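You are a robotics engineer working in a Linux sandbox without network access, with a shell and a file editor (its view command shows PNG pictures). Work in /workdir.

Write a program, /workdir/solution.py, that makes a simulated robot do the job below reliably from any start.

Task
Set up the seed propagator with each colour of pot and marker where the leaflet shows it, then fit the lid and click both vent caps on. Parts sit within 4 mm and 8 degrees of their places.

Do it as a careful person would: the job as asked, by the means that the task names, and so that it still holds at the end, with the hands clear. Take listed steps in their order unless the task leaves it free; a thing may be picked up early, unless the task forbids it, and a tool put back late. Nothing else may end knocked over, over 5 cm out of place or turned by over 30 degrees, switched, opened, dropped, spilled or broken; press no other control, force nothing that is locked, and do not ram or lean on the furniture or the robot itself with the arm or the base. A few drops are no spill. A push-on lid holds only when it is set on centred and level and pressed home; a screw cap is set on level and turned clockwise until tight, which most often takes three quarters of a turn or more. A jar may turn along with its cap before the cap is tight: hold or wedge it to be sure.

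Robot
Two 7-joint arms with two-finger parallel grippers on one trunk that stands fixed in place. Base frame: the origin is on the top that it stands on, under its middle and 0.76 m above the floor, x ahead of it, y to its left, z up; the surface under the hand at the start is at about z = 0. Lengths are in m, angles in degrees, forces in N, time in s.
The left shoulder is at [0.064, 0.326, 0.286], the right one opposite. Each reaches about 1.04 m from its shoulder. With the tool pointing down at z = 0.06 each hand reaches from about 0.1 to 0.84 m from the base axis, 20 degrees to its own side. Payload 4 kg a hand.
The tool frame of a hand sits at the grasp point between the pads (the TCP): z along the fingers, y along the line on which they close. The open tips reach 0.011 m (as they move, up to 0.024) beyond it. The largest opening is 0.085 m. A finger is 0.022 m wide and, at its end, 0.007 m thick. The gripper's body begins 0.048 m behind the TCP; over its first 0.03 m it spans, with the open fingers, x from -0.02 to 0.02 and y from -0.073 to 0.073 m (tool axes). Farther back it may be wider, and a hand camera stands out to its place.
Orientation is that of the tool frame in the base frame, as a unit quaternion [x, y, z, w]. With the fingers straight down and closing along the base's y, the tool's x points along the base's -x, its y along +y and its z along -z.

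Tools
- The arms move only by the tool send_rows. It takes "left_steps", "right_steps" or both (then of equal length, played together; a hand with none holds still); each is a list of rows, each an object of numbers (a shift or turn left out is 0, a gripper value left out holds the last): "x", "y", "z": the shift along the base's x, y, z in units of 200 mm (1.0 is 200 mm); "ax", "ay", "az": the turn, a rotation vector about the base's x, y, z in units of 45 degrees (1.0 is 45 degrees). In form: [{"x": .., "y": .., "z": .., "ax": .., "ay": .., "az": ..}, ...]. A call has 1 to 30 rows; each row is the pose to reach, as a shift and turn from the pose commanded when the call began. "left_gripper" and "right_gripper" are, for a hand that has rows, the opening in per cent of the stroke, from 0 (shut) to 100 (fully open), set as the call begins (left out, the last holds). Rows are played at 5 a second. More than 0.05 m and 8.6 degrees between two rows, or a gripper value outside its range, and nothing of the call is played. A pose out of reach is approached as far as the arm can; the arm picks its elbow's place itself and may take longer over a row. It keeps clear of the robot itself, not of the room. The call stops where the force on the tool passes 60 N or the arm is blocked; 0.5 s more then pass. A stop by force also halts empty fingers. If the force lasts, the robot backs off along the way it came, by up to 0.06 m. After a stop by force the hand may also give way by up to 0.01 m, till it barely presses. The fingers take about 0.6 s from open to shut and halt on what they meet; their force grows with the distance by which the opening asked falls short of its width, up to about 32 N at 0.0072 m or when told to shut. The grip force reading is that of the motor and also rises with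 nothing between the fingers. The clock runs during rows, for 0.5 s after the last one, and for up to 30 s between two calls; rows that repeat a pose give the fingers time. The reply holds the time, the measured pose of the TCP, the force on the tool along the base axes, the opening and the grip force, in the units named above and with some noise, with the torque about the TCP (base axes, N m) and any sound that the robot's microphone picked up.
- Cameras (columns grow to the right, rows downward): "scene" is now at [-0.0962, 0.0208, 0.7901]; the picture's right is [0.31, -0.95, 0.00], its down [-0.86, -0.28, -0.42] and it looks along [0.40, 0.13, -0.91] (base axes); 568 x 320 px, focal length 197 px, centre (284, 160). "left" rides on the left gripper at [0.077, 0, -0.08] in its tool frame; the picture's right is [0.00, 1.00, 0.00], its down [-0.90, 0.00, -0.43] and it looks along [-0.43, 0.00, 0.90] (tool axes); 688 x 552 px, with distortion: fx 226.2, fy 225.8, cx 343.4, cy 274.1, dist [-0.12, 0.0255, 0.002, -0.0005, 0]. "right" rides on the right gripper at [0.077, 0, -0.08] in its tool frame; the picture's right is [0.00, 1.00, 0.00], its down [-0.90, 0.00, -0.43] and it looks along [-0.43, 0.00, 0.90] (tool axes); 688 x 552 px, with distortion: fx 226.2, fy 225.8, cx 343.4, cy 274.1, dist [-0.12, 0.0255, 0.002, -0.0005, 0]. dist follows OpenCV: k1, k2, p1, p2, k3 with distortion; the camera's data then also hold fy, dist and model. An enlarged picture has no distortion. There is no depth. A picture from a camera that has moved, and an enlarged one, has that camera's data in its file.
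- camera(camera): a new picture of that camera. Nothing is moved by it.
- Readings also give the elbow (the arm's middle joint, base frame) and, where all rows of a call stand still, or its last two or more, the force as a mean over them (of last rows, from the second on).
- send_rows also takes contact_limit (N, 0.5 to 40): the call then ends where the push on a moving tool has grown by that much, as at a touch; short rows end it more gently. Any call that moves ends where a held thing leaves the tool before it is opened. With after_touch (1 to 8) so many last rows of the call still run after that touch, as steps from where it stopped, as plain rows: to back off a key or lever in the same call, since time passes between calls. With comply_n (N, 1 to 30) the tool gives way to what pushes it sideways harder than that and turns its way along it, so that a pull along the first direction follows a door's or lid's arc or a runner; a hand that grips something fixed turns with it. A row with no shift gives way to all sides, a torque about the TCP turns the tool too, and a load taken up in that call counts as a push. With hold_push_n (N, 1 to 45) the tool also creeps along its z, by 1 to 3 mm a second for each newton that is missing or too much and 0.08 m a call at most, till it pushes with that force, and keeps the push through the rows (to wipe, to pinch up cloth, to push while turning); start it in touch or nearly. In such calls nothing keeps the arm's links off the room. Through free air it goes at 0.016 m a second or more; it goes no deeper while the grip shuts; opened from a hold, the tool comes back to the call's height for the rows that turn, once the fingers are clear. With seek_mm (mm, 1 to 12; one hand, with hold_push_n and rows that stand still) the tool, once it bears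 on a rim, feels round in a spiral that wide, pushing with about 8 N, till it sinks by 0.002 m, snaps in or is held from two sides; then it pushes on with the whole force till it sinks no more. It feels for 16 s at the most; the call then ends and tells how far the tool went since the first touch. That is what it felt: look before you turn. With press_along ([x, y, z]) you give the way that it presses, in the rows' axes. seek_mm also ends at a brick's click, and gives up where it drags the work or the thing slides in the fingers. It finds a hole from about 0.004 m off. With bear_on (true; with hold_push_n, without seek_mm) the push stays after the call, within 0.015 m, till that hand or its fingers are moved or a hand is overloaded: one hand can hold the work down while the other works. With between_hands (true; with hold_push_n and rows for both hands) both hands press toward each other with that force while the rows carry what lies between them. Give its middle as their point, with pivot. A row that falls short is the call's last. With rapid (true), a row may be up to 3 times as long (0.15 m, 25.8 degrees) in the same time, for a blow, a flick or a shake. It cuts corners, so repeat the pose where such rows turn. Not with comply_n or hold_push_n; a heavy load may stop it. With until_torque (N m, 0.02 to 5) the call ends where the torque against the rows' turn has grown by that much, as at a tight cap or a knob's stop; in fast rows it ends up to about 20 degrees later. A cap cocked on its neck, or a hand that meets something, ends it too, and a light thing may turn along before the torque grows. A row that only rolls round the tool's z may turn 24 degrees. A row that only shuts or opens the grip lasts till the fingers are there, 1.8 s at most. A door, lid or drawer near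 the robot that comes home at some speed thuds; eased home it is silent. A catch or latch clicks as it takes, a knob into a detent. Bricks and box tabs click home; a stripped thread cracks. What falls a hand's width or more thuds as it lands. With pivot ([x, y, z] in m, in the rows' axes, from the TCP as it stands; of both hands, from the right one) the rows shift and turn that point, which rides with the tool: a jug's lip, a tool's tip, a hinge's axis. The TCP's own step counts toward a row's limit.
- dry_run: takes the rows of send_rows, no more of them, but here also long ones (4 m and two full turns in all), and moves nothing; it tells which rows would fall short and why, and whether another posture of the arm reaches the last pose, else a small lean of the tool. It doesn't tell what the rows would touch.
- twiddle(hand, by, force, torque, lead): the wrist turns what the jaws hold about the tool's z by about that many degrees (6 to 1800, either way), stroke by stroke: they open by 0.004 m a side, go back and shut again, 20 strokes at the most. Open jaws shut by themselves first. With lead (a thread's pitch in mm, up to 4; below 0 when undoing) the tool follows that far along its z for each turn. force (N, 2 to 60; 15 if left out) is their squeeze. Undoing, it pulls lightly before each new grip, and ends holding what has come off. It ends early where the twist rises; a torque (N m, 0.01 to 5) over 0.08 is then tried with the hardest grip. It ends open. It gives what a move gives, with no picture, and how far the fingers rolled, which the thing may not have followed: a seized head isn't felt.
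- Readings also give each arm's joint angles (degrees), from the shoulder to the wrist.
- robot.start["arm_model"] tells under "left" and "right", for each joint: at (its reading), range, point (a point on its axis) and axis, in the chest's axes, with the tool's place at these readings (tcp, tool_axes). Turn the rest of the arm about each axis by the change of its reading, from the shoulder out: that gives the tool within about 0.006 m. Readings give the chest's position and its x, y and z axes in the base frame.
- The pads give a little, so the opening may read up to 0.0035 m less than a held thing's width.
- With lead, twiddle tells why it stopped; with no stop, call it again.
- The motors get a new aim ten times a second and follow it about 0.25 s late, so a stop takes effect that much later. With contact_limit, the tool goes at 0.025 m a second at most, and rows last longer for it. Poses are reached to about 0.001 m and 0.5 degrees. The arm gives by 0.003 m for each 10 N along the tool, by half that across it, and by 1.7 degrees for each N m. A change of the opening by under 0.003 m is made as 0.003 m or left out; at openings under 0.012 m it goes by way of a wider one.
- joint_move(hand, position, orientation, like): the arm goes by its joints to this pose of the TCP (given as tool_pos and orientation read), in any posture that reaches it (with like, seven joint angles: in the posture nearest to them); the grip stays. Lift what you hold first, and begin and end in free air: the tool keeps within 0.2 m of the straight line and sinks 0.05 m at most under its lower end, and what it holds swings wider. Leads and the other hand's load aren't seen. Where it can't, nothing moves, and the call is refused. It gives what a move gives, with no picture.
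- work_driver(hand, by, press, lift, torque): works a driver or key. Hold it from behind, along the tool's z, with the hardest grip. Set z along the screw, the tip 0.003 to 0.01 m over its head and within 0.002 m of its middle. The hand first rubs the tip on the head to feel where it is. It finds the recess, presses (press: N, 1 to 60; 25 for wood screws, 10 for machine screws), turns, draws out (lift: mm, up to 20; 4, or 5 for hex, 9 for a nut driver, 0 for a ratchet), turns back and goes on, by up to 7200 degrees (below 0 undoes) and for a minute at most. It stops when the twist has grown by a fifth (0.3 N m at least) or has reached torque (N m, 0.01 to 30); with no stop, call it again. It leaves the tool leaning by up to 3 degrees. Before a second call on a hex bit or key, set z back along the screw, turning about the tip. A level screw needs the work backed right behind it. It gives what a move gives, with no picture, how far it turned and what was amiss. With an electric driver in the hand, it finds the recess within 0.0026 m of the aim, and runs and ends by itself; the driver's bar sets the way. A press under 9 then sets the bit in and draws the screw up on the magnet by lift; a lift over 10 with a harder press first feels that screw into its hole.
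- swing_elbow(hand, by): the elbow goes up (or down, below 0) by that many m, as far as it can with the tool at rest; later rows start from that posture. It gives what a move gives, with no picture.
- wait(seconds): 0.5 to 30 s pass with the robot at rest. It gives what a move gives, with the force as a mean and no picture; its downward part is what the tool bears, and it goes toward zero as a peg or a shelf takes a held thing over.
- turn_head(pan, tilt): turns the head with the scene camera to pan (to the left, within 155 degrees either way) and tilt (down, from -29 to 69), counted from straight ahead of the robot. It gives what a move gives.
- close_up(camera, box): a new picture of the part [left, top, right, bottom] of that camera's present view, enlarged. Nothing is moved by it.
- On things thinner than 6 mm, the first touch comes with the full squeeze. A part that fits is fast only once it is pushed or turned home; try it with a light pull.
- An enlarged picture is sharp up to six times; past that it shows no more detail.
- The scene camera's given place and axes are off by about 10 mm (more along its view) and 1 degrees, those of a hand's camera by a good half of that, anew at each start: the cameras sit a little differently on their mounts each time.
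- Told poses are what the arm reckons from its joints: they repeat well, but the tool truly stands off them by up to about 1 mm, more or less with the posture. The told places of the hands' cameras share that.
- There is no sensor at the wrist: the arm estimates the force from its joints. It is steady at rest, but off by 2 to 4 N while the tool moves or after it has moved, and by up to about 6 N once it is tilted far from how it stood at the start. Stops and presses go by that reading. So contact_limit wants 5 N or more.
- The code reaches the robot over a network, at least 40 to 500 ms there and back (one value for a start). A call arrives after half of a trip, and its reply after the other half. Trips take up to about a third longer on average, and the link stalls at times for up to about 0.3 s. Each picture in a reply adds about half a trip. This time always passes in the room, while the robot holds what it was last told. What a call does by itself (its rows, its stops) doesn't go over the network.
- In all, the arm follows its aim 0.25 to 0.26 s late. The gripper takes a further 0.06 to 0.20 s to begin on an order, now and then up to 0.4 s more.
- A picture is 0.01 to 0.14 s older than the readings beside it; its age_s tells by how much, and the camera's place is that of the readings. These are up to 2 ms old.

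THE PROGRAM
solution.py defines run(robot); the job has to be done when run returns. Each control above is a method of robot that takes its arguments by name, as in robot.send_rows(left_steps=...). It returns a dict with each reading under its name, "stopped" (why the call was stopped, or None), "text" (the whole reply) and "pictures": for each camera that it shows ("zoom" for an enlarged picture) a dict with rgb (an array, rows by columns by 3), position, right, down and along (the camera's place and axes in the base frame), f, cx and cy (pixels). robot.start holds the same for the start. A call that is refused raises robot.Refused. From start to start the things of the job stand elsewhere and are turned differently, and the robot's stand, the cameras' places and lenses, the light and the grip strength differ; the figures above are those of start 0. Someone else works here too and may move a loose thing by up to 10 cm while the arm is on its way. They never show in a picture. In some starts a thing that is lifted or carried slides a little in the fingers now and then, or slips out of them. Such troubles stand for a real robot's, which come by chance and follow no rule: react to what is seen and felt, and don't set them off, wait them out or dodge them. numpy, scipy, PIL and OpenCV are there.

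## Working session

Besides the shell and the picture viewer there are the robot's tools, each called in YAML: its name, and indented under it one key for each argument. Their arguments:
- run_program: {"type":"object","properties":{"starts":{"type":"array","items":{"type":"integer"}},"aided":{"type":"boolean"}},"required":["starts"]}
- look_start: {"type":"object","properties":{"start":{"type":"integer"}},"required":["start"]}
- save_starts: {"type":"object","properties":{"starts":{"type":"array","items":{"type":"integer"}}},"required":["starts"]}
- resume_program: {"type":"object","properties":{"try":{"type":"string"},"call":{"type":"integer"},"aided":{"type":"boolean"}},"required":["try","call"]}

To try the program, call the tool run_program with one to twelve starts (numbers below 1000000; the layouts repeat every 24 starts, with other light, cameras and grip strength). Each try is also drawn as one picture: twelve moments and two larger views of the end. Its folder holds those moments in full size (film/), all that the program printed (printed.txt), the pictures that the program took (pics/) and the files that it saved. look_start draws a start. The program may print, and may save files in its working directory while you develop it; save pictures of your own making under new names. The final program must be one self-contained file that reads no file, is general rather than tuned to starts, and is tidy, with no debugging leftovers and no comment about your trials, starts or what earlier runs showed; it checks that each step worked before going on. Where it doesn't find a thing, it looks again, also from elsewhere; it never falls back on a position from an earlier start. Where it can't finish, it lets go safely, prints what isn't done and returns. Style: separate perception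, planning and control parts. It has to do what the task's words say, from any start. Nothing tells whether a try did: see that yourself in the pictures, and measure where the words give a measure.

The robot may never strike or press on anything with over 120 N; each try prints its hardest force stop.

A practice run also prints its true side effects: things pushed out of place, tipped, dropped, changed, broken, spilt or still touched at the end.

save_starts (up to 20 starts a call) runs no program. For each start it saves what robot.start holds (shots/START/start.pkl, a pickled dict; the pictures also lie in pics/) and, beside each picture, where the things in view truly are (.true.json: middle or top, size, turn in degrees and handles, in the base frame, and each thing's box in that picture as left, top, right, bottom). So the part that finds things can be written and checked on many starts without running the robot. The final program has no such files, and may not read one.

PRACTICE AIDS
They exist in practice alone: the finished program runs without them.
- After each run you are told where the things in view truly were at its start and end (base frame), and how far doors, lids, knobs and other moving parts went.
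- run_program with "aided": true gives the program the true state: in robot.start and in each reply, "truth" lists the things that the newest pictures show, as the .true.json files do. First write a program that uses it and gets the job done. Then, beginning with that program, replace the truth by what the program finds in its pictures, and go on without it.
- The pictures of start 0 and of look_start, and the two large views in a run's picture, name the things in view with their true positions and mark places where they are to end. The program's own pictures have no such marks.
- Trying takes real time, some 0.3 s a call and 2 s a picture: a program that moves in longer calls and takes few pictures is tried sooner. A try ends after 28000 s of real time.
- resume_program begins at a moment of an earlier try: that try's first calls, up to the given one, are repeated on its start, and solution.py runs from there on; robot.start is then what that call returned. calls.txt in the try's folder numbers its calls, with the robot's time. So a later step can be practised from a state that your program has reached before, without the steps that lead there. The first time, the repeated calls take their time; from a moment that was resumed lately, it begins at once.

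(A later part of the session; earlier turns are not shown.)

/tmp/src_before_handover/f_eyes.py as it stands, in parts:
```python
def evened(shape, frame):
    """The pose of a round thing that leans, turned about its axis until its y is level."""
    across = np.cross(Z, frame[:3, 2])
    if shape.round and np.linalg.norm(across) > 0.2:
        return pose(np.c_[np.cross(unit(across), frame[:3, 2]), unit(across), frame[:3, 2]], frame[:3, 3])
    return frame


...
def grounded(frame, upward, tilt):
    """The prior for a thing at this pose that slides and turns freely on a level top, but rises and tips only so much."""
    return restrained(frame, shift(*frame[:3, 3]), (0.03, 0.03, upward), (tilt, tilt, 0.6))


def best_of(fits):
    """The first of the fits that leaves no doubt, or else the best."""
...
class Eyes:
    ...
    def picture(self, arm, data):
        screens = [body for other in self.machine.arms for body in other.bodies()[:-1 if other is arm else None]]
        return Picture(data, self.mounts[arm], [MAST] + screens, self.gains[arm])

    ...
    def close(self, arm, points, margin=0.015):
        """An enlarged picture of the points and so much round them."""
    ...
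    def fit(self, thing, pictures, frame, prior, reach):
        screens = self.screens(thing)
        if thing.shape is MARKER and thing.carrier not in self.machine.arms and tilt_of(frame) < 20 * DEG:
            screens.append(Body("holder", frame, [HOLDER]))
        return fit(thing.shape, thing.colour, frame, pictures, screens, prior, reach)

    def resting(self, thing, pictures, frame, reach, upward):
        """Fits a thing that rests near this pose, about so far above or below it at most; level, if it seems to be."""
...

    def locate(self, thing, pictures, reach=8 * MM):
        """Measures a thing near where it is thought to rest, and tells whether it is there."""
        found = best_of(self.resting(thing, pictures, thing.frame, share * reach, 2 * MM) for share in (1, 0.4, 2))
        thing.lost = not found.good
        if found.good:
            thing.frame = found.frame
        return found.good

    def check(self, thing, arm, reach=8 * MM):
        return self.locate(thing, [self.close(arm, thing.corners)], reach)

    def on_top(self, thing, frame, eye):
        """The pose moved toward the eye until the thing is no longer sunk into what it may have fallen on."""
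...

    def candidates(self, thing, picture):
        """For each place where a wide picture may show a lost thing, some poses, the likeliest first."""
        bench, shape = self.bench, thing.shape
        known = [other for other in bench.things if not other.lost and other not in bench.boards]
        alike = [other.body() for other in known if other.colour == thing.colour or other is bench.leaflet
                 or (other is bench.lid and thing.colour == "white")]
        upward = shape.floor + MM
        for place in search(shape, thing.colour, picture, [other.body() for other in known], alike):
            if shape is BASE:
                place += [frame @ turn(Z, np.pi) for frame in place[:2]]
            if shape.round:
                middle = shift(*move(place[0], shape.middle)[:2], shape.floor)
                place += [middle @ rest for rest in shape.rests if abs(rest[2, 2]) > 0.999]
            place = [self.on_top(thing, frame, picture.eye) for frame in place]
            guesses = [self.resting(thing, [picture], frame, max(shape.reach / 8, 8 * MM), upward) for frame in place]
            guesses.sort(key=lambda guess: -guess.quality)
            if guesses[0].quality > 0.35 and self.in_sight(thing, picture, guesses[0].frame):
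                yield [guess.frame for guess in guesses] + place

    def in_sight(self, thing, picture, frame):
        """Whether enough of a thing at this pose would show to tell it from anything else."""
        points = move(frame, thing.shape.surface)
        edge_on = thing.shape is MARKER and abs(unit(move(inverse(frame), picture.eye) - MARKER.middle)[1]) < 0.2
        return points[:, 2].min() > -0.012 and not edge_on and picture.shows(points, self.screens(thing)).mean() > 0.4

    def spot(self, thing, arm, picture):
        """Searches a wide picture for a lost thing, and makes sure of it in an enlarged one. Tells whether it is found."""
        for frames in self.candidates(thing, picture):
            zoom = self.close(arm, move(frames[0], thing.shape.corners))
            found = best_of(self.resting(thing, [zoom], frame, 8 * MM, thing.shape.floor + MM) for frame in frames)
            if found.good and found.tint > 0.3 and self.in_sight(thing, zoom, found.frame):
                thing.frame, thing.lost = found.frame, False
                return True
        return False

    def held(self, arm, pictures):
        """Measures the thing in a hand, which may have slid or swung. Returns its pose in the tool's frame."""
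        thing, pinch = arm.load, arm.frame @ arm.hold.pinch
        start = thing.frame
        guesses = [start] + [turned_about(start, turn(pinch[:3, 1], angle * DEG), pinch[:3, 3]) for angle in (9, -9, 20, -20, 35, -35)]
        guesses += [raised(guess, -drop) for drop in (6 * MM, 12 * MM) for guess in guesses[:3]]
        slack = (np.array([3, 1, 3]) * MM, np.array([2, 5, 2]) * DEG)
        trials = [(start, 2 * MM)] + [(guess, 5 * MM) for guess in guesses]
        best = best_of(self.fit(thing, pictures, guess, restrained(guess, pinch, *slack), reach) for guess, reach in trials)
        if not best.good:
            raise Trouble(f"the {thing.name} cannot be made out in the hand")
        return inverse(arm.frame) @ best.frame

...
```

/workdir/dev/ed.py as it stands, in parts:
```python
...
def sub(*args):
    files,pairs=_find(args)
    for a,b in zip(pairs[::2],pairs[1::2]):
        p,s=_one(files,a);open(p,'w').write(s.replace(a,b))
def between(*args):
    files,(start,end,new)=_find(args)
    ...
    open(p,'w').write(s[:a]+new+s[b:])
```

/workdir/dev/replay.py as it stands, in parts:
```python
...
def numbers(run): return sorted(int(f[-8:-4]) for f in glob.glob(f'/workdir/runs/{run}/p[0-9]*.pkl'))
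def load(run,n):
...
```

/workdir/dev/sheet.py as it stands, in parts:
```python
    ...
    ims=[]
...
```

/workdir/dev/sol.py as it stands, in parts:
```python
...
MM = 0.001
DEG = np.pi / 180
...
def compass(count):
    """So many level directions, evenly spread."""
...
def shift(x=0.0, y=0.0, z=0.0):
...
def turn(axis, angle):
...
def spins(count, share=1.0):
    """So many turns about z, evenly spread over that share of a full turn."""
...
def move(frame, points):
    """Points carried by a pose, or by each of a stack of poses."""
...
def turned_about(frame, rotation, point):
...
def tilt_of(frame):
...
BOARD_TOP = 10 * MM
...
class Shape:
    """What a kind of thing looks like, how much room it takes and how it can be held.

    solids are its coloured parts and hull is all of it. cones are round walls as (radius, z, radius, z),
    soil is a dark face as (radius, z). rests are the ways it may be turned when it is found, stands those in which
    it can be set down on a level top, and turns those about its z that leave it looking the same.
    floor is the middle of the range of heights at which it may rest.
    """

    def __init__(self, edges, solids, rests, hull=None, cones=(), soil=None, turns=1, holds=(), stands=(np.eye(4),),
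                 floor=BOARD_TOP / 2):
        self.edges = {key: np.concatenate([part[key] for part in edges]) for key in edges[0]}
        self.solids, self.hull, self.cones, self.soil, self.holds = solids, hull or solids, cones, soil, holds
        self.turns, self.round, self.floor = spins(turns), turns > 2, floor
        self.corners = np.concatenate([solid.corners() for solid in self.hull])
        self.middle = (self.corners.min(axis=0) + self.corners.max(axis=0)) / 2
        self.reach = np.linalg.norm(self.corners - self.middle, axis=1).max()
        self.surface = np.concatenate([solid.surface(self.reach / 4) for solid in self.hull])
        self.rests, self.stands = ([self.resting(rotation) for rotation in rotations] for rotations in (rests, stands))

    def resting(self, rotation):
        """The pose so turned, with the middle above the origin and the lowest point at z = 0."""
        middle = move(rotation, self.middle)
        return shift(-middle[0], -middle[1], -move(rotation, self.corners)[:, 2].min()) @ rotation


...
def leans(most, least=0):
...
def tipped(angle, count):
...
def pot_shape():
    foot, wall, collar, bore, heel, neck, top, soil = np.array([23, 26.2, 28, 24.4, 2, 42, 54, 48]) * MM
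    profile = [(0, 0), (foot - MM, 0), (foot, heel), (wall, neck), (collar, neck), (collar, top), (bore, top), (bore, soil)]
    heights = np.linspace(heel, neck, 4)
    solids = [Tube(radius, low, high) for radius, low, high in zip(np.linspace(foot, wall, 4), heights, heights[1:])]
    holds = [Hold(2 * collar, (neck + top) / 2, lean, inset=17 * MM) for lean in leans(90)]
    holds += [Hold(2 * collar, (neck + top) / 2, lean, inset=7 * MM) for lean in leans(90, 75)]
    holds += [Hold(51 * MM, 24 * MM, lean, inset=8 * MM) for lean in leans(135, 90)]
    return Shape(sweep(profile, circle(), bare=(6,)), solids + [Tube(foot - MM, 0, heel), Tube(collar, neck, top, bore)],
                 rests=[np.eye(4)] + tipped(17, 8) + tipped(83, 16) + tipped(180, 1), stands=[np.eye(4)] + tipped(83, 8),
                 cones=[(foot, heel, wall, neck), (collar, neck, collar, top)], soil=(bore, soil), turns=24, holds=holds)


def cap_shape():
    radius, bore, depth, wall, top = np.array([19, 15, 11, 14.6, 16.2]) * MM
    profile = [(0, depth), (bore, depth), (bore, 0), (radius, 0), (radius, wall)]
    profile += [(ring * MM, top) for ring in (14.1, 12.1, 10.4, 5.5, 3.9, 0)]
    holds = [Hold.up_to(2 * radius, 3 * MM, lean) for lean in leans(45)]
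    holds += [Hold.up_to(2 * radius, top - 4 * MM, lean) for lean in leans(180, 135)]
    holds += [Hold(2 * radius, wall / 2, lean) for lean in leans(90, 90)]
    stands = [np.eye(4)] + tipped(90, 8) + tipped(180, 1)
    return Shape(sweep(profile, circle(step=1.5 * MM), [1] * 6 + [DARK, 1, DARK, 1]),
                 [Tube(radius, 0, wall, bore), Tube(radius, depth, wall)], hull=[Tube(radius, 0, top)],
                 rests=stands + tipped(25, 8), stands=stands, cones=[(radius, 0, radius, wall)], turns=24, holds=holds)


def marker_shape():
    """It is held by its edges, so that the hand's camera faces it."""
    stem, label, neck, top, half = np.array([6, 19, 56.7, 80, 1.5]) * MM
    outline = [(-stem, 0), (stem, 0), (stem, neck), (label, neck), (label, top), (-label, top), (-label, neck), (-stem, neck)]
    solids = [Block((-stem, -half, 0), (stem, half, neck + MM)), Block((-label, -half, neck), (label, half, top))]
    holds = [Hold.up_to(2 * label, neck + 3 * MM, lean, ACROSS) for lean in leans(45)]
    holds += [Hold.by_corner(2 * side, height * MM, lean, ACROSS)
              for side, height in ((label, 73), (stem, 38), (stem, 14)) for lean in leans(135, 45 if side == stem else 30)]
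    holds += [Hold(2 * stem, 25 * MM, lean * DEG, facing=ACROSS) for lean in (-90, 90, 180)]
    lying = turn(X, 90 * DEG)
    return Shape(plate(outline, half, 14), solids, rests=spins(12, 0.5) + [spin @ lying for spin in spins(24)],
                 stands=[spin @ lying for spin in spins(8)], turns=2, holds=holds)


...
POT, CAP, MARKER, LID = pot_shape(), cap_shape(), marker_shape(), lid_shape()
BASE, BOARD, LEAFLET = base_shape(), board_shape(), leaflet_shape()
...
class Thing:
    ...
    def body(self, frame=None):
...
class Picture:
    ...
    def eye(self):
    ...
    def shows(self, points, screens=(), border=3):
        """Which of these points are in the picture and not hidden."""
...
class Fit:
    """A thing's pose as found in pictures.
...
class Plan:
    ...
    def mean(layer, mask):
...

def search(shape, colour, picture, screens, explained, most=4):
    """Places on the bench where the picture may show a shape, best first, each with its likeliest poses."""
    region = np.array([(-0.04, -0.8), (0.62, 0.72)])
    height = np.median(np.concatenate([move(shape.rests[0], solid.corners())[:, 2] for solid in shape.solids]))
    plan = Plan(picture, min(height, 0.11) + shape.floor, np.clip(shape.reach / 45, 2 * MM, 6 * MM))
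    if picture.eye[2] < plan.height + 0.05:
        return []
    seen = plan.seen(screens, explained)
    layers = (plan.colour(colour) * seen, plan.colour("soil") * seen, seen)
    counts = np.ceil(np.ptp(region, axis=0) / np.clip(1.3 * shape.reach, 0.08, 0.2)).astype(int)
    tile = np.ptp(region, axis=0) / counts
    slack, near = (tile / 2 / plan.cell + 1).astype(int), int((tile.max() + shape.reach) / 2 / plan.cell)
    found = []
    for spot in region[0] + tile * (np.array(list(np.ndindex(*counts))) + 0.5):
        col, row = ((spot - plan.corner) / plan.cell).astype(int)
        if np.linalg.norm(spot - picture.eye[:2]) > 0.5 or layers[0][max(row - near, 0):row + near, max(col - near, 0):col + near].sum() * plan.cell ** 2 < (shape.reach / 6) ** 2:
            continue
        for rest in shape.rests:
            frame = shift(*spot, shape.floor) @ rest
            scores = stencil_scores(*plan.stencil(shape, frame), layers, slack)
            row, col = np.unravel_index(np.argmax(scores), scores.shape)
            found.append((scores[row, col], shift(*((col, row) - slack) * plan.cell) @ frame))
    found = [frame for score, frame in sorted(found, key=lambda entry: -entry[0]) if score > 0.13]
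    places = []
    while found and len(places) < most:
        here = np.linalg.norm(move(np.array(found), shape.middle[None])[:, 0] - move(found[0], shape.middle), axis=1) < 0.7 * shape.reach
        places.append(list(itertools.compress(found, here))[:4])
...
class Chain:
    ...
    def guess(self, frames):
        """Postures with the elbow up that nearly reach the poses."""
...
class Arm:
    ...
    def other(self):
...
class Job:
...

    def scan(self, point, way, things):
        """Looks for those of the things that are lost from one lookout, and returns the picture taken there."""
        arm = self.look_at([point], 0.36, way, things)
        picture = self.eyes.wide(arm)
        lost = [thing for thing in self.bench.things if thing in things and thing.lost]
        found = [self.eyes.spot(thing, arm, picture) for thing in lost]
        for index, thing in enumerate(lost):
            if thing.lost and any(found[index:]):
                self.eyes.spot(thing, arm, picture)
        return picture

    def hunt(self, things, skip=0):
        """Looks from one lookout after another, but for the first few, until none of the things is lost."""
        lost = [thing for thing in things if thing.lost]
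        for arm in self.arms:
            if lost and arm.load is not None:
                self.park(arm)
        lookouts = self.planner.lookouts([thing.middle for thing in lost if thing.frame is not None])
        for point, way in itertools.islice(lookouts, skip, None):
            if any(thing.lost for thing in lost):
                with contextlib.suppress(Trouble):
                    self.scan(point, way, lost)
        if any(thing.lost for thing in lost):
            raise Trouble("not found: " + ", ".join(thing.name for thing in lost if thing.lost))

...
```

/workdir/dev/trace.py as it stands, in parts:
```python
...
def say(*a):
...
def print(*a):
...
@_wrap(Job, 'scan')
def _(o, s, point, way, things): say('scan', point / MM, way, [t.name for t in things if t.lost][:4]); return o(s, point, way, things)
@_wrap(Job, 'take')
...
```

```bash
cd /workdir && cat dev/replay.py; echo ------; cat /tmp/sp.py; echo ------; cat /tmp/w.py; echo -----; cat dev/show.py; echo -----; cat dev/where.py; echo ----; cat dev/story.sh; ls runs | tail -20; grep -h "slipped" runs/01[23]*/log.txt | head -20
```

```text
"""rebuild the job state and picture of a traced run"""
import pickle,glob,cv2,numpy as np,os
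from sol import *
import fake
np.set_printoptions(precision=1,suppress=True,linewidth=200)
def yaw_of(T): return np.arctan2(T[1, 0], T[0, 0])
def tw(T): return to_twist(T)/np.repeat([MM,DEG],3)
_jobs={}
def numbers(run): return sorted(int(f[-8:-4]) for f in glob.glob(f'/workdir/runs/{run}/p[0-9]*.pkl'))
def load(run,n):
    d=pickle.load(open(f'/workdir/runs/{run}/p{n:04d}.pkl','rb'))
    k=int(run.split('start')[1])%24
    if run not in _jobs:
        j=_jobs[run]=Job(fake.Stub(k))
        for a in j.arms:
            import json
            dd=json.load(open(f'/workdir/runs/{run}/pics/000_{a.side}.json'));dd['rgb']=cv2.imread(f'/workdir/runs/{run}/pics/000_{a.side}.png')[:,:,::-1]
            j.eyes.gains[a]=Picture(dd).white_balance()
    j=_jobs[run];b=j.bench;by={t.name:t for t in b.things}
    for t in b.things: t.carrier=None;t.local,t.lost=d['things'][t.name]
    for a in j.arms:
        a.frame,a.joints,a.opening,ld=d['arms'][a.side];a.load=by.get(ld)
        if a.load: a.load.ride_on(a);a.hold=Hold(a.opening,0,0)
    arm=[a for a in j.arms if a.side==d['side']][0];j.eyes.mounts[arm]=d['mount'];b.ends=d['ends'] if isinstance(d['ends'],tuple) else (d['ends']['right'],d['ends']['left'])
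    b.holders=[Body('holder',f,[HOLDER]) for f in d['holders']]
    data=dict(d['data']);data['rgb']=cv2.imdecode(data.pop('png'),1)
    j.by,j.truth,j.wide=by,d['truth'],data.get('dist') is not None
    return j,arm,j.eyes.picture(arm,data)
def true_frames(j,th):
    ts=j.truth.get('caps',[]) if th.shape is CAP else [j.truth[th.name]] if th.name in j.truth else []
    out=[]
    for t in ts:
        c=np.array(t['centre'])
        if th.shape is LEAFLET: out.append(shift(*c)@turn(Z,t['yaw']*DEG)@shift(0,-.026,0)@turn(X,-27*DEG)@shift(*-th.shape.middle))
        else: out.append(fake.true_frame(th,t))
    return out
def bgr(pic): return cv2.rotate((np.clip(pic.rgb[:,:,::-1],0,1)*255).astype(np.uint8),cv2.ROTATE_180)
def grey(m): return cv2.rotate(cv2.cvtColor((np.clip(m,0,1)*255).astype(np.uint8),cv2.COLOR_GRAY2BGR),cv2.ROTATE_180)
------
import sys;sys.path.insert(0,'/workdir/dev')
from replay import *
run,name,n0,cnt=sys.argv[1],sys.argv[2],int(sys.argv[3]),int(sys.argv[4])
for n in numbers(run):
    if n>=n0 and cnt:
        j,a,p=load(run,n)
        if j.wide:
            cnt-=1;th=j.by[name];th.lost=True
            print(n,j.truth.get(name,{}).get('centre'),[(move(f[0],th.shape.middle)/MM,round(tilt_of(f[0])/DEG)) for f in j.eyes.candidates(th,p)])
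------
import sys;sys.path.insert(0,'/workdir/dev')
from why import *
import time
run,n,name=sys.argv[1].split(',')
n=max(k for k in numbers(run) if k<=int(n))
j,a,p=load(run,n);th=j.by[name];b=j.bench;b.unsafe_below=.075;seats=b.seats(C,C)
if len(sys.argv)>2: th.frame=true_frames(j,th)[0]
elif th.lost: j.eyes.locate(th,[p])
print(th.middle/MM,th.frame[:3,2],b.ends)
for d in (0,2):
    j.planner.doubt=d
    print('take',why(j,th,th.frame,j.planner.gap))
    print([ (a.side,[(round(h.width/MM),round(h.lean/DEG),round(c)) for h,c in zip(th.shape.holds,j.planner._holds(a,th,th.frame)[0].min(axis=1)) if np.isfinite(c)]) for a in j.arms])
    t=time.time();print('direct',j.planner.can_bring(th,seats[th]),j.planner.stopover(th,seats[th].frame),time.time()-t)
print('put',[ (a.side,[(round(h.width/MM),round(h.lean/DEG),round(c)) for h,c in zip(th.shape.holds,j.planner._holds(a,th,seats[th].frame,False)[0].min(axis=1)) if np.isfinite(c)]) for a in j.arms])
cv2.imwrite('/tmp/a.png',top(j,th,900,.45))
-----
"""show.py run,n,name ... : overlay of the fit (green = matched, red = not) on stored pictures"""
import sys;sys.path.insert(0,'/workdir/dev')
from replay import *
from sheet import sheet
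def marked(p,th,frame,screens,s=1.5):
    im=cv2.resize((np.clip(p.rgb[:,:,::-1],0,1)*255).astype(np.uint8),None,fx=s,fy=s,interpolation=cv2.INTER_CUBIC)
    o=contour(th.shape,frame,p,screens)
    if len(o[0])>5:
        _,off,sharp,tint,pix=match(o,th.colour,frame,p,.8*MM);clear=sharp*(.6+.4*tint);pix=pix[0]
        good=(clear>.3)&(np.abs(off)<max(.45*MM/pix,1)+.3)
        for (u,v),k,c in zip(p.project(move(frame,o[0])),good,clear):
            cv2.circle(im,(int(((u+.5)*s-.5)*16),int(((v+.5)*s-.5)*16)),26,(0,255,0) if k else (255,0,255) if c>.3 else (0,0,255),-1,cv2.LINE_AA,4)
    return cv2.rotate(im,cv2.ROTATE_180)
if __name__=='__main__':
    ims=[]
    for run,n,name in [a.split(',') for a in sys.argv[1:]]:
        n=max(k for k in numbers(run) if k<=int(n));j,a,p=load(run,n);th=j.by[name];th.lost=False
        if th.frame is None: th.frame=true_frames(j,th)[0]
        f=j.eyes.resting(th,[p],th.frame,5*MM,2*MM) if th.carrier is None else j.eyes.fit(th,[p],th.frame,stiffness(3*MM,4*DEG),5*MM)
        print(run,n,name,round(f.quality,2),f.count,move(f.frame,th.shape.middle)/MM,tilt_of(f.frame)/DEG,j.truth.get(name,{}).get('centre'))
        ims.append(marked(p,th,f.frame,j.bench.bodies([o for o in j.bench.things if o is th or o.lost])))
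    sheet(ims,'/tmp/a.png',min(len(ims),2 if len(ims)<5 else 3),800 if len(ims)<5 else 620)
-----
"""where.py run,n,name ...: crop round the true place of a thing in the best wide picture from call n on"""
import sys;sys.path.insert(0,'/workdir/dev')
from replay import *
from sheet import sheet
ims=[]
for run,n,name in [a.split(',') for a in sys.argv[1:]]:
    best=None
    for k in [k for k in numbers(run) if k>=int(n)][:14]:
        j,a,p=load(run,k);t=j.truth[name];c=np.array(t['centre'])
        px=p.project(c);s=p.focal*.16/np.linalg.norm(c-p.eye)
        if not p.shows(c[None]+.01*Z,border=60)[0]: continue
        score=min(s,400)
        if best is None or score>best[0]: best=(score,p,px,s,t,k)
    _,p,px,s,t,k=best;print(run,k,name,t['centre'],t['tilt'],t['yaw'])
    im=cv2.getRectSubPix(p.rgb,(int(s),int(s)),px.tolist());ims.append(cv2.rotate(cv2.resize((np.clip(im[:,:,::-1],0,1)*255).astype(np.uint8),(380,380),interpolation=cv2.INTER_CUBIC),cv2.ROTATE_180))
sheet(ims,'/tmp/a.png',min(len(ims),5),330)
----
#!/bin/bash
# story.sh run [lines]: troubles, drops and placings, repeats folded
echo "== $1"; grep "\*\*\|DROP\|HANDOVER\|REFUSED\|STOP\|TRUTH${3:+\|PLACED}" /workdir/runs/$1/log.txt | sed 's/ [0-9]*r\]/]/; s/; the commanded pose.*//; s/Trying again: //' | cut -c1-140 | awk '{k=$0; sub(/^\[[^]]*\]/,"",k); if(k==p){c++} else {if(c)print "      x" c+1; print; c=0}; p=k}' | head -${2:-30}
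012_start53
012_start56
012_start60
012_start61
013_start73
013_start75
013_start76
013_start77
013_start78
013_start80
013_start84
013_start85
014_start100
014_start101
014_start103
014_start106
014_start109
014_start111
014_start115
014_start97
```

```bash
cd /workdir && ls runs/; grep -l "slipped" runs/0*/log.txt runs/0*/printed.txt 2>/dev/null | head -30; for f in runs/012*/log.txt runs/013*/log.txt; do grep -H -B3 -A6 "slip" $f | cut -c1-190 | head -14; done | head -70; cat dev/why.py dev/fake.py | head -120
```

```text
002_start1
004_start0
005_start0
006_start0
006_start1
006_start2
006_start24
007_start0
008_start0
009_start0
010_start25
010_start29
010_start37
010_start46
011_start24
011_start25
011_start29
011_start36
012_start48
012_start49
012_start50
012_start51
012_start53
012_start56
012_start60
012_start61
013_start73
013_start75
013_start76
013_start77
013_start78
013_start80
013_start84
013_start85
014_start100
014_start101
014_start103
014_start106
014_start109
014_start111
014_start115
014_start97
runs/014_start100/log.txt
runs/014_start101/log.txt
runs/014_start103/log.txt
runs/014_start106/log.txt
runs/014_start109/log.txt
runs/014_start111/log.txt
runs/014_start115/log.txt
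runs/014_start97/log.txt
"""why.py kind i,i,..: why the holds of t_drop cases fail, with a top view"""
import sys;sys.path.insert(0,'/workdir/dev')
from t_drop import *
from sheet import sheet
def why(j,th,frame,gap,extra=(),most=4):
    sh=th.shape;best=[]
    for arm in j.arms:
        bodies=j.planner.obstacles(arm,[th])+list(extra);names=[x.name for x in bodies]+['self']
        for h in sh.holds:
            T=frame@np.array(sh.turns)@h.frame;T=T[(T[:,2,2]<-.2)&(abs(T[:,2,1])<.55)]
            if not len(T): continue
            q,ok=arm.chain.solve(T)
            for k in np.flatnonzero(ok):
                worst=(1,'')
                for i,S in enumerate((T[k:k+1],backed(T[k:k+1],BACK_OFF),raised(T[k:k+1],rise_to_carry(sh,frame)))):
                    q2,ok2=arm.chain.solve(S,q[k:k+1]);room=clearances(arm.chain,q2,bodies,[h.width,h.width+2*gap])[:,0]
                    worst=min(worst,(-.5,f'ik{i}') if not ok2[0] else (-.4,f'jump{i}') if np.abs(q2-q[k]).max()>45*DEG else (room.min(),f"{i}:{names[room.argmin()]}"))
                best.append((round(worst[0]/MM),f"{arm.side[0]} w{h.width/MM:.0f} l{h.lean/DEG:.0f} {worst[1]}"))
    return sorted(best,reverse=True)[:most]
def top(j,th,s=1100,half=.2):
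    im=np.full((int(2*half*s),)*2+(3,),255,np.uint8);c=th.middle
    COL=dict(red=(0,0,220),white=(170,170,170),blue=(220,80,0),yellow=(0,200,230),orange=(0,120,255),green=(80,160,0),board=(170,200,220))
    px=lambda P:np.c_[(c[1]-P[:,1]+half)*s,(c[0]-P[:,0]+half)*s].astype(np.int32)
    for t in j.bench.boards+[t for t in j.bench.things if t not in j.bench.boards]:
        if t.frame is not None:
            for so in t.shape.hull: (cv2.fillConvexPoly if t.shape.reach<.1 or t.shape is BOARD else lambda a,b,c:cv2.polylines(a,[b],True,c))(im,cv2.convexHull(px(move(t.frame,so.corners()))),COL[t.colour])
    for p in [(0,0,0)]+[a.chain.shoulder for a in j.arms]: cv2.circle(im,tuple(px(np.array([p]))[0].tolist()),int(.047*s),(0,0,0),-1)
    return im
if __name__=='__main__':
    ims=[]
    for i in sys.argv[2].split(','):
        j,b,seats,th=case(sys.argv[1],int(i));print(i,th.middle/MM,why(j,th,*((seats[th].frame,PUT_GAP) if len(sys.argv)>3 else (th.frame,3*MM))));ims.append(top(j,th))
    sheet(ims,'/tmp/a.png',5,330)
"""offline helpers: a start's robot stub and truth -> bench"""
import pickle,json,numpy as np
from sol import *
class Stub:
    class Refused(Exception): pass
    def __init__(s,n): s.start=pickle.load(open(f'/workdir/shots/{n}/start.pkl','rb'))
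def truths(n):
    th={}
    for c in ['scene','left','right']:
        for t in json.load(open(f'/workdir/shots/{n}/pics/000_{c}.true.json'))['things']: th[(t['name'],tuple(t['centre']))]=t
    return list(th.values())
MK=dict(kale='blue',pea='red',lettuce='yellow',leek='white')
def thing_of(bench,t,used=()):
    n=t['name']
    if n.endswith('seed pot'): return bench.pots[n.split()[0]]
    if 'marker' in n: return bench.markers[MK[n.split()[0]]]
    if n=='vent cap': return [c for c in bench.caps if c not in used][0]
    if n=='propagator base': return bench.base
    if n=='propagator lid': return bench.lid
    if n=='leaflet': return bench.leaflet
    if n=='seed pot board': return bench.boards[0]
    if n=='lid board': return bench.boards[1]
def true_frame(th,t):
    c=np.array(t['centre']);R=turn(Z,t['yaw']*DEG)
    if th.shape is LEAFLET: R=R@turn(X,-36*DEG)
    elif t.get('tilt'): R=R@turn(Y,t['tilt']*DEG)
    if th.shape is BOARD: c[2]=0.005
    return shift(*c)@R@shift(*-th.shape.middle)
def seed(bench,ts):
    used=[]
    for t in ts:
        th=thing_of(bench,t,used)
        if th is not None: used.append(th);th.frame=true_frame(th,t)
```

```bash
cd /workdir && for r in runs/012* runs/013*; do echo "== $r"; grep "\*\*" $r/log.txt | sed 's/ [0-9]*r\]/]/; s/Trying again: //' | cut -c1-110 | awk '{k=$0; sub(/^\[[^]]*\]/,"",k); if(k==p){c++} else {if(c)print "      x" c+1; print; c=0}; p=k}' | grep -i "left\|fell\|lost\|drop\|finger\|hand" | head -4; grep "HEARD" $r/log.txt | grep -v snap | head -3; done
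```

```text
== runs/012_start48
[107 224s] ** the blue pot is not between the fingers.
[221 415s] ** the blue marker cannot be made out in the hand.
[107 224s 251r]   HEARD thud
== runs/012_start49
[248 415s] ** the yellow marker is not between the fingers.
== runs/012_start50
== runs/012_start51
[356 708s] ** the blue marker cannot be made out in the hand.
== runs/012_start53
[130 256s] ** the yellow pot cannot be made out in the hand.
[145 304s] ** the yellow pot cannot be made out in the hand.
== runs/012_start56
[113 240s] ** the yellow pot cannot be made out in the hand.
== runs/012_start60
[289 526s] ** the white marker is not between the fingers.
== runs/012_start61
[193 392s] ** the blue marker cannot be made out in the hand.
[425 779s] ** the blue marker cannot be made out in the hand.
== runs/013_start73
[221 471s] ** the yellow marker cannot be made out in the hand.
[247 529s] ** the yellow marker cannot be made out in the hand.
[448 936s] ** the yellow marker cannot be made out in the hand.
[483 1026s] ** the yellow marker cannot be made out in the hand.
== runs/013_start75
== runs/013_start76
[231 407s] ** the yellow marker cannot be made out in the hand.
== runs/013_start77
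[274 501s] ** the yellow marker cannot be made out in the hand.
[288 521s] ** the yellow marker cannot be made out in the hand.
== runs/013_start78
== runs/013_start80
[88 160s] ** the yellow pot is not between the fingers.
[328 598s] ** the yellow marker cannot be made out in the hand.
[343 624s] ** the yellow marker cannot be made out in the hand.
[472 841s] ** the yellow marker is not between the fingers.
== runs/013_start84
[212 326s] ** the yellow marker cannot be made out in the hand.
[230 354s] ** the yellow marker cannot be made out in the hand.
[359 568s] ** the yellow marker cannot be made out in the hand.
== runs/013_start85
```

```bash
cd /workdir && cat dev/t_drop.py; python3 dev/where.py 014_start97,362,"white marker" 014_start101,380,"blue marker" 014_start103,166,"yellow pot" 014_start106,187,"red pot" 014_start111,151,"blue pot" 014_start100,95,"yellow pot" 014_start100,453,"red marker" 014_start109,170,"white pot" 014_start109,310,"blue marker" 014_start115,133,"blue pot"
```

```text
"""random lying poses: can the planner bring the thing home?"""
import sys;sys.path.insert(0,'/workdir/dev')
from replay import *
import time
from multiprocessing import Pool
C=['yellow','blue','white','red']
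def setup(k):
    j=Job(fake.Stub(k));b=j.bench;ts=fake.truths(k);fake.seed(b,ts);b.unsafe_below=.075
    for t in b.things: t.lost=t.frame is None
    if b.leaflet.frame is not None:
        t=[t for t in ts if t['name']=='leaflet'][0];j.truth={'leaflet':t};b.leaflet.frame=true_frames(j,b.leaflet)[0]
    else: b.leaflet.frame=shift(.5,.1,0)@turn(Z,-90*DEG)@turn(X,-27*DEG)
    dr={'fennel':0,'marigold':.143,'cosmos':.286,'sorrel':-.143}
    y0=[t['centre'][1]-dr[t['name'].split()[0]]-.098 for t in ts if 'drawer' in t['name']]
    left=.595+(y0[0] if y0 else 0);b.ends=(left-BENCH_LENGTH,left)
    for a in j.arms: a.joints=j.planner.home(a,0);a.frame=a.chain.forward(a.joints[None])[0][0]
    return j,b,b.seats(C,C)
def case(kind,i):
    rng=np.random.default_rng(i);j,b,seats=setup(i%24)
    if any(t.frame is None for t in b.parts+[b.base]): return None
    order=list(seats);idx=dict(pot=rng.integers(4),marker=4+rng.integers(4),cap=9+rng.integers(2))[kind];th=order[idx]
    for t in order[:idx]: t.frame=seats[t].frame
    a,g=th.middle,seats[th].frame[:3,3]
    for _ in range(300):
        p=a+(g-a)*rng.uniform(0,1)+rng.normal(size=3)*.04
        R=turn(Z,rng.uniform(0,7))@dict(pot=turn(Y,83*DEG),marker=turn(X,90*DEG),cap=turn(X,np.pi))[kind]
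        on=any(bd.frame is not None and bd.body().distance(np.array([[p[0],p[1],.005]]))[0]<0 for bd in b.boards)
        T=shift(p[0],p[1],.01*on)@th.shape.resting(R);S=move(T,th.shape.surface)
        if min(o.distance(S).min() for o in b.bodies([th]+b.boards)+b.room()[:1]+[x.bodies()[0] for x in j.arms])>.002: break
    else: return None
    th.frame=T;return j,b,seats,th
def work(i):
    c=case(sys.argv[1],i)
    if c is None: return None
    j,b,seats,th=c;pl=j.planner;pl.doubt=2;T=th.frame;t0=time.time();path=[]
    g=pl.grasp(th,th.frame,seats[th].frame)
    if g is None: path.append('FAIL' if any(np.isfinite(pl._holds(x,th,th.frame)[0]).any() for x in j.arms) else 'NOHOLD')
    else:
        a=g.arm;a.joints=g.posture;a.frame=g.tool;a.opening=g.hold.width;a.load=th;a.hold=g.hold;th.ride_on(a);a.frame=a.chain.forward(a.joints[None])[0][0]
        while pl.delivery(a,seats[th]) is None and len(path)<3:
            h=pl.handover(a,seats[th].frame);path.append('HANDFAIL' if h is None else 1)
            if h is None: break
            if len(sys.argv)>3: print(i,a.side,round(a.hold.width/MM),round(a.hold.lean/DEG),'->',round(h[1].hold.width/MM),round(h[1].hold.lean/DEG),round(h[1].cost),np.degrees(h[0]).round(),np.degrees(h[1].posture).round())
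            a.load=None;a.joints=pl.home(a);g=h[1];a=g.arm;a.joints=g.posture;a.frame=a.chain.forward(a.joints[None])[0][0];a.opening=g.hold.width;a.load=th;a.hold=g.hold;th.carrier=a;th.local=inverse(g.tool)
    return i,th.name,(move(T,th.shape.middle)/MM).round(),path,round(time.time()-t0,1)
if __name__=='__main__':
    res=[r for r in Pool(2).map(work,range(int(sys.argv[2])),1) if r]
    import collections
    print([(r[0],r[3][-1][0]) for r in res if any(isinstance(x,str) for x in r[3])])
    print(collections.Counter(str(r[3]) for r in res),'time',np.mean([r[4] for r in res]),max(r[4] for r in res))
014_start97 362 white marker [0.342, 0.054, 0.025] 110 -84.0
014_start101 380 blue marker [0.388, 0.363, 0.018] 84 -112.0
014_start103 166 yellow pot [0.394, 0.13, 0.036] 57 -13.0
014_start106 187 red pot [0.362, 0.231, 0.044] 48 156.0
014_start111 151 blue pot [0.452, 0.133, 0.039] 46 -164.0
014_start100 95 yellow pot [0.176, 0.599, 0.025] 83 86.0
014_start100 453 red marker [0.206, -0.026, 0.018] 90 158.0
014_start109 170 white pot [0.449, 0.084, 0.026] 83 -167.0
014_start109 310 blue marker [0.452, 0.008, 0.002] 90 -11.0
014_start115 133 blue pot [0.133, 0.429, 0.026] 83 -135.0
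```

View /tmp/a.png

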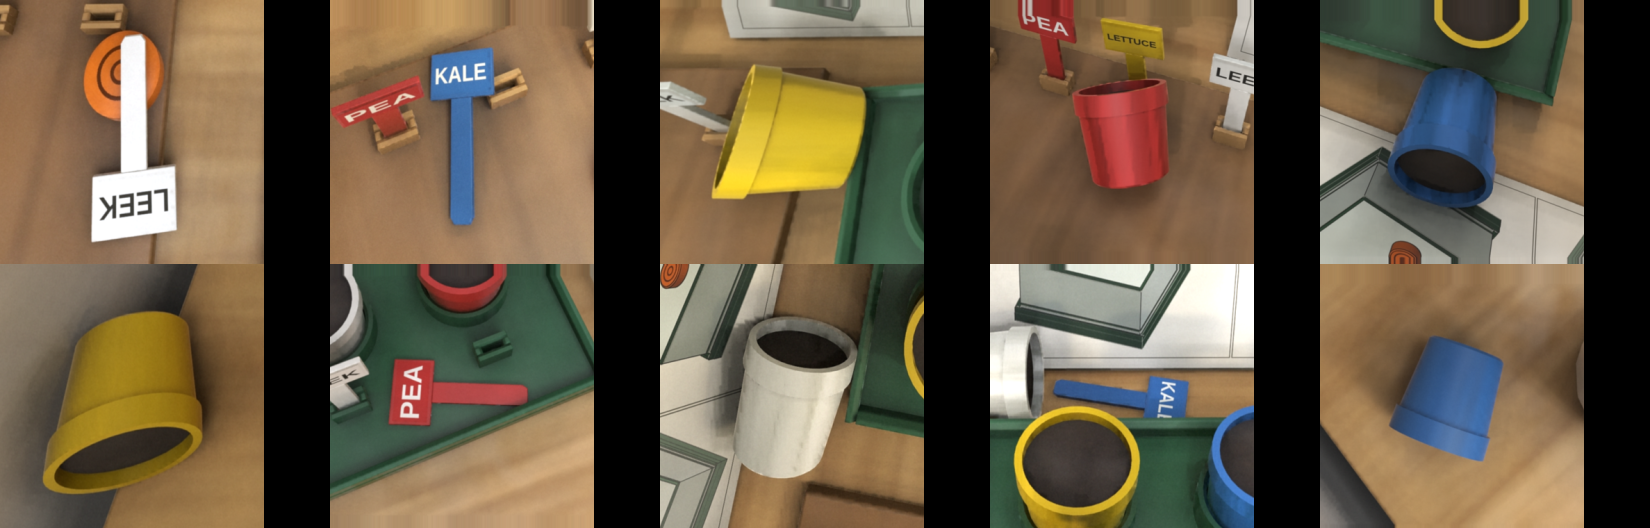

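```bash
cd /workdir && cat dev/ed.py dev/build.py && cp -r src /tmp/src_before_askew
for c in "97 362 white_marker" "101 380 blue_marker" "103 166 yellow_pot" "106 187 red_pot" "111 151 blue_pot"; do set -- $c; echo "== $c"; awk -v n=$2 '{k=substr($1,2)+0; if(k>=n-12 && k<n+45)print}' runs/014_start$1/log.txt | grep -v "scan" | cut -c1-150 | head -14; done
```

```text
"""sub(a,b,a,b...) / between(start,end,new): edit whichever src file holds the text; a first argument ending in .py names the file"""
import glob
def _find(args):
    if args[0].endswith('.py'): return ['/workdir/'+args[0]],args[1:]
    return sorted(glob.glob('/workdir/src/*.py')),args
def _one(files,a):
    hits=[(p,open(p).read()) for p in files if a in open(p).read()]
    assert len(hits)==1 and hits[0][1].count(a)==1,(a,[(p,s.count(a)) for p,s in hits])
    return hits[0]
def sub(*args):
    files,pairs=_find(args)
    for a,b in zip(pairs[::2],pairs[1::2]):
        p,s=_one(files,a);open(p,'w').write(s.replace(a,b))
def between(*args):
    files,(start,end,new)=_find(args)
    p,s=_one(files,start);a=s.index(start);b=s.index(end,a+1) if end else len(s)
    open(p,'w').write(s[:a]+new+s[b:])
import glob,sys
parts=[open(f).read() for f in sorted(glob.glob('/workdir/src/*.py'))]
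code=''.join(parts)
open('/workdir/dev/sol.py','w').write(code)
if len(sys.argv)>1:
    extra=''.join('\n'+open(f).read() for f in sys.argv[1:] if f!='final')
    open('/workdir/solution.py','w').write(code+extra)
== 97 362 white_marker
[352 586s 685r]   spot white marker MISS zooms 2
[358 601s 703r]   spot white marker MISS zooms 1
[362 608s 711r]   spot white marker err [  4.    2.4 -12.9] tilt 90.0/110 yaw -80.0/-84.0 zooms 1
[362 608s 711r] take white marker to base [ 316.3 -161.    16.4]
[368 628s 731r]   locate white marker False q0.65 t0.48 n51 err [ -3.   -2.  -14.9] tilt 90.0/110 yaw -84.6/-84.0
[368 628s 731r] ** Trying again: the white marker is not where it was.
[376 640s 752r]   spot white marker MISS zooms 3
[383 656s 772r]   spot white marker MISS zooms 2
[388 666s 787r]   spot white marker MISS zooms 1
[394 674s 802r]   spot white marker MISS zooms 3
[401 685s 816r]   spot white marker MISS zooms 2
== 101 380 blue_marker
[369 738s 855r]   spot blue marker MISS zooms 2
[381 769s 886r]   spot blue marker err [ 8.5 -3.1 19.4] tilt 0.0/84 yaw 74.0/-112.0 zooms 2
[381 769s 886r] take blue marker to base [295.   65.   17.1]
[381 769s 886r] ** Trying again: there is no way to get hold of the blue marker for its place.
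[387 777s 897r]   spot blue marker MISS zooms 3
[395 788s 912r]   spot blue marker MISS zooms 4
[404 803s 932r]   spot blue marker MISS zooms 4
[411 815s 947r]   spot blue marker MISS zooms 4
[418 825s 961r]   spot blue marker MISS zooms 4
== 103 166 yellow_pot
[157 298s 373r]   spot yellow pot MISS zooms 1
[162 307s 382r]   spot yellow pot MISS zooms 2
[166 314s 389r]   spot yellow pot err [-1.1 -4.7  4.7] tilt 66.9/57 zooms 1
[166 314s 389r] take yellow pot to base [370.9  43.2  16.7]
[173 336s 405r]   locate yellow pot False q0.48 t0.37 n173 err [ 1.6 -0.2  4.6] tilt 65.2/57
[173 336s 405r] ** Trying again: the yellow pot is not where it was.
[178 343s 415r]   spot yellow pot MISS zooms 1
[186 359s 431r]   spot yellow pot MISS zooms 3
[192 369s 443r]   spot yellow pot MISS zooms 2
[199 386s 459r]   spot yellow pot MISS zooms 2
[206 404s 474r]   spot yellow pot MISS zooms 2
== 106 187 red_pot
[177 306s 359r]   locate red pot True q0.95 t0.78 n233 err [ 1.3  0.2 -0.1] tilt 0.0/0
[178 308s 361r]   seize left lean 0 tool tilt 0 open 55.1 N 34.7
[181 312s 365r]   DROP red pot [339.3 215.8 118.4] 0.19
[182 314s 366r]   TRUTH moved yellow marker [0.4, 0.234, 0.05] -> [0.403, 0.238, 0.05] 8
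[183 315s 367r] ** Trying again: the red pot has slipped from the fingers.
[188 321s 377r]   spot red pot MISS zooms 2
[195 337s 391r]   spot red pot MISS zooms 2
[200 345s 400r]   spot red pot MISS zooms 2
[207 359s 416r]   spot red pot MISS zooms 3
[215 368s 428r]   spot red pot MISS zooms 4
[231 402s 460r]   spot red pot MISS zooms 4
== 111 151 blue_pot
[140 275s 305r]   locate blue pot True q0.98 t0.60 n219 err [0.5 0.1 0.2] tilt 0.0/0
[141 276s 307r]   seize left lean 15 tool tilt 15 open 55.1 N 29.4
[145 284s 314r]   DROP blue pot [430.6 130.9 122.7] 1.72
[147 287s 315r] ** Trying again: the blue pot has slipped from the fingers.
[153 291s 324r]   spot blue pot MISS zooms 3
[159 304s 336r]   spot blue pot MISS zooms 2
[167 315s 348r]   spot blue pot MISS zooms 3
[171 323s 356r]   spot blue pot MISS zooms 1
```

```bash
cd /workdir && cat > /tmp/e.py <<'E'
import sys;sys.path.insert(0,'/workdir/dev')
from ed import *
sub('''soil is a dark face as (radius, z). rests are the ways it may be turned when it is found, stands those in which
    it can be set down on a level top, and turns those about its z that leave it looking the same.
    floor is the middle of the range of heights at which it may rest.
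''','''soil is a dark face as (radius, z). rests are the ways it is likely to be turned when it is found, slants those
    in which it leans on something, stands those in which it can be set down on a level top, and turns those about
    its z that leave it looking the same. floor is the middle of the range of heights at which it may rest.
''','''holds=(), stands=(np.eye(4),),
                 floor=BOARD_TOP / 2):''','''holds=(), slants=(),
                 stands=(np.eye(4),), floor=BOARD_TOP / 2):''',
'''        self.rests, self.stands = ([self.resting(rotation) for rotation in rotations] for rotations in (rests, stands))
''','''        self.rests, self.slants, self.stands = ([self.resting(way) for way in ways] for ways in (rests, slants, stands))
''',
'''stands=[np.eye(4)] + tipped(83, 8),
''','''stands=[np.eye(4)] + tipped(83, 8),
                 slants=tipped(38, 12) + tipped(60, 16) + tipped(108, 16) + tipped(135, 12) + tipped(160, 8),
''',
'''rests=stands + tipped(25, 8), stands=stands, cones''','''rests=stands + tipped(25, 8), slants=tipped(55, 8) + tipped(125, 8) + tipped(155, 8), stands=stands,
                 cones''',
'''                 stands=[spin @ lying for spin in spins(8)], turns=2''','''                 slants=[spin @ turn(X, angle * DEG) for angle in (35, 65, 115, 140) for spin in spins(24)],
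                 stands=[spin @ lying for spin in spins(8)], turns=2''',
'def search(shape, colour, picture, screens, explained, most=4):','def search(shape, ways, colour, picture, screens, explained, most=4):',
'''    """Places on the bench where the picture may show a shape, best first''','''    """Places where the picture may show a shape resting in one of these ways, best first''',
'for rest in shape.rests:\n            frame = shift(*spot','for rest in ways:\n            frame = shift(*spot',
)
between('src/f_eyes.py','    def locate(','    def check(','''    def askew(self, thing, pictures, frames):
        """Fits of a small thing that may lean on another: from these poses as they are, and then tipped each way."""
        shape, tips = thing.shape, [np.eye(4)] + [turn(axis, 15 * DEG) for axis in compass(4)]
        for tip, frame in itertools.product(tips if shape.slants else (), frames):
            found = Fit(turned_about(frame, tip, move(frame, shape.middle)))
            for reach in (8 * MM, 3 * MM):
                found = self.fit(thing, pictures, found.frame, grounded(found.frame, 15 * MM, 15 * DEG), reach)
            found.frame = evened(shape, found.frame)
            yield found

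    def locate(self, thing, pictures, reach=8 * MM):
        """Measures a thing near where it is thought to rest, and tells whether it is there."""
        found = best_of(self.resting(thing, pictures, thing.frame, share * reach, 2 * MM) for share in (1, 0.4, 2))
        if not found.good:
            found = best_of([found, *self.askew(thing, pictures, [thing.frame])])
        thing.lost = not found.good
        if found.good:
            thing.frame = found.frame
        return found.good

''')
between('src/f_eyes.py','    def candidates(','    def in_sight(','''    def candidates(self, thing, picture, thorough):
        """For each place where a wide picture may show a lost thing, some poses, the likeliest first."""
        bench, shape = self.bench, thing.shape
        known = [other for other in bench.things if not other.lost and other not in bench.boards]
        alike = [other.body() for other in known if other.colour == thing.colour or other is bench.leaflet
                 or (other is bench.lid and thing.colour == "white")]
        upward, ways = shape.floor + MM, shape.rests + shape.slants * thorough
        for place in search(shape, ways, thing.colour, picture, [other.body() for other in known], alike):
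            if shape is BASE:
                place += [frame @ turn(Z, np.pi) for frame in place[:2]]
            if shape.round:
                middle = shift(*move(place[0], shape.middle)[:2], shape.floor)
                place += [middle @ rest for rest in shape.rests if abs(rest[2, 2]) > 0.999]
            place = [self.on_top(thing, frame, picture.eye) for frame in place]
            guesses = [self.resting(thing, [picture], frame, max(shape.reach / 8, 8 * MM), upward) for frame in place]
            guesses.sort(key=lambda guess: -guess.quality)
            if guesses[0].quality > 0.35 and self.in_sight(thing, picture, guesses[0].frame):
                yield [guess.frame for guess in guesses] + place

''')
between('src/f_eyes.py','    def spot(','    def held(','''    def confirm(self, thing, zoom, frames, thorough):
        """The pose, if any, in which an enlarged picture shows a thing near one of these."""
        fits = (self.resting(thing, [zoom], frame, 8 * MM, thing.shape.floor + MM) for frame in frames)
        found = best_of(itertools.chain(fits, self.askew(thing, [zoom], frames[:3 * thorough])))
        return found.frame if found.good and found.tint > 0.3 and self.in_sight(thing, zoom, found.frame) else None

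    def spot(self, thing, arm, picture, thorough):
        """Searches a wide picture for a lost thing, if thorough also for one that leans. Tells whether it is found."""
        for frames in self.candidates(thing, picture, thorough):
            frame = self.confirm(thing, self.close(arm, move(frames[0], thing.shape.corners)), frames, thorough)
            if frame is not None:
                thing.frame, thing.lost = frame, False
                return True
        return False

''')
sub('def scan(self, point, way, things):','def scan(self, point, way, things, thorough=False):',
'found = [self.eyes.spot(thing, arm, picture) for','found = [self.eyes.spot(thing, arm, picture, thorough) for',
'                self.eyes.spot(thing, arm, picture)\n','                self.eyes.spot(thing, arm, picture, thorough)\n',
'self.scan(point, way, lost)','self.scan(point, way, lost, thorough=True)')
sub('dev/trace.py',"def _(o, s, point, way, things): say('scan', point / MM, way, [t.name for t in things if t.lost][:4]); return o(s, point, way, things)","def _(o, s, point, way, things, **k): say('scan', point / MM, way, [t.name for t in things if t.lost][:4]); return o(s, point, way, things, **k)")
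E
python3 /tmp/e.py && python3 dev/build.py && cat > dev/t_askew.py <<'E'
"""t_askew.py run,n0,n1,name ...: replay the thorough search on recorded wide pictures and the zooms that follow them"""
import sys;sys.path.insert(0,'/workdir/dev')
from replay import *
import time
from multiprocessing import Pool
def work(arg):
    run,n0,n1,name=arg.split(',');ns=[n for n in numbers(run) if int(n0)<=n<=int(n1)];out=[arg];t0=time.time()
    for i,n in enumerate(ns):
        j,a,p=load(run,n)
        if not j.wide: continue
        th=j.by[name];th.lost=True
        ts=j.truth['caps'] if th.shape is CAP else [j.truth[name]]
        def near(f): return min(ts,key=lambda t:np.linalg.norm(move(f,th.shape.middle)-t['centre']))
        zooms=[]
        for m in ns[i+1:]:
            _,_,z=load(run,m)
            if j.wide or np.abs(z.eye-p.eye).max()>.003: break
            zooms.append(z)
        load(run,n);th.lost=True;res=[]
        for frames in j.eyes.candidates(th,p,True):
            t=near(frames[0]);e=np.linalg.norm(move(frames[0],th.shape.middle)-t['centre'])
            zs=[z for z in zooms if z.shows(move(frames[0],th.shape.corners)).mean()>.9]
            if not zs: res.append('nozoom'+'!'*int(e<.04));continue
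            f=j.eyes.confirm(th,zs[0],frames,True)
            if f is None: res.append('miss'+'!'*int(e<.04))
            else:
                e=(move(f,th.shape.middle)-near(f)['centre'])/MM
                res.append(f"{'OK' if np.linalg.norm(e)<10 else 'BAD'} {np.linalg.norm(e):.0f}mm {tilt_of(f)/DEG:.0f}/{near(f)['tilt']}");break
        out.append(f"{n}:{','.join(res)}")
    return ' | '.join(out)+f' {time.time()-t0:.0f}s'
if __name__=='__main__':
    for r in Pool(2).imap(work,sys.argv[1:]): print(r)
E
time python3 dev/t_askew.py 014_start97,345,440,"white marker" 014_start101,360,450,"blue marker" 014_start103,150,240,"yellow pot" 014_start106,184,270,"red pot" 014_start111,148,230,"blue pot"
```

```text
014_start97,345,440,white marker | 350:nozoom | 357:miss | 361:OK 6mm 105/110 | 373:OK 4mm 105/110 | 381:OK 4mm 109/110 | 387:OK 6mm 109/110 | 391:OK 2mm 108/110 | 399:OK 3mm 109/110 | 406:nozoom | 411:miss | 416:OK 4mm 109/110 | 426:nozoom,miss | 435: 95s
014_start101,360,450,blue marker | 360:OK 7mm 84/84 | 367:miss!,miss,miss! | 374: | 379:OK 1mm 85/84 | 384:OK 8mm 81/84 | 391:miss!,miss!,miss!,miss | 400:OK 2mm 78/84 | 407:OK 7mm 82/84 | 414:miss!,miss,miss | 423: | 428:OK 8mm 84/84 | 435:miss!,miss,miss,miss | 444: | 448:OK 5mm 84/84 26s
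014_start103,150,240,yellow pot | 150:nozoom!,nozoom!,miss!,miss | 156:miss,nozoom | 160:OK 2mm 57/57 | 165:OK 3mm 57/57 | 177:miss!,miss!,miss! | 183:OK 6mm 59/57 | 190:OK 2mm 58/57 | 197:OK 2mm 57/57 | 204:OK 2mm 57/57 | 212:nozoom,miss,nozoom | 220:nozoom! | 224:OK 2mm 57/57 | 230:miss,nozoom | 235:OK 1mm 57/57 | 240:nozoom!,nozoom 66s
014_start106,184,270,red pot | 186:OK 2mm 48/48 | 193:miss! | 198:OK 2mm 48/48 | 204:OK 2mm 48/48 | 211:OK 4mm 48/48 | 221: | 227:OK 3mm 47/48 | 236:OK 4mm 47/48 | 242: | 246:OK 1mm 48/48 | 253:nozoom! | 260: | 264:OK 1mm 48/48 | 269:miss!,miss! 28s
014_start111,148,230,blue pot | 150:OK 2mm 46/46 | 157:miss!,miss!,miss! | 164:miss!,miss!,miss! | 170:miss | 174: | 179: | 185: | 191: | 194: | 198:miss! | 202:miss!,miss! | 207: | 211:miss!,miss!,miss! | 218:miss!,miss! | 224: | 227: | 230: 32s
real	2m6.953s
user	4m2.718s
sys	0m1.475s
```

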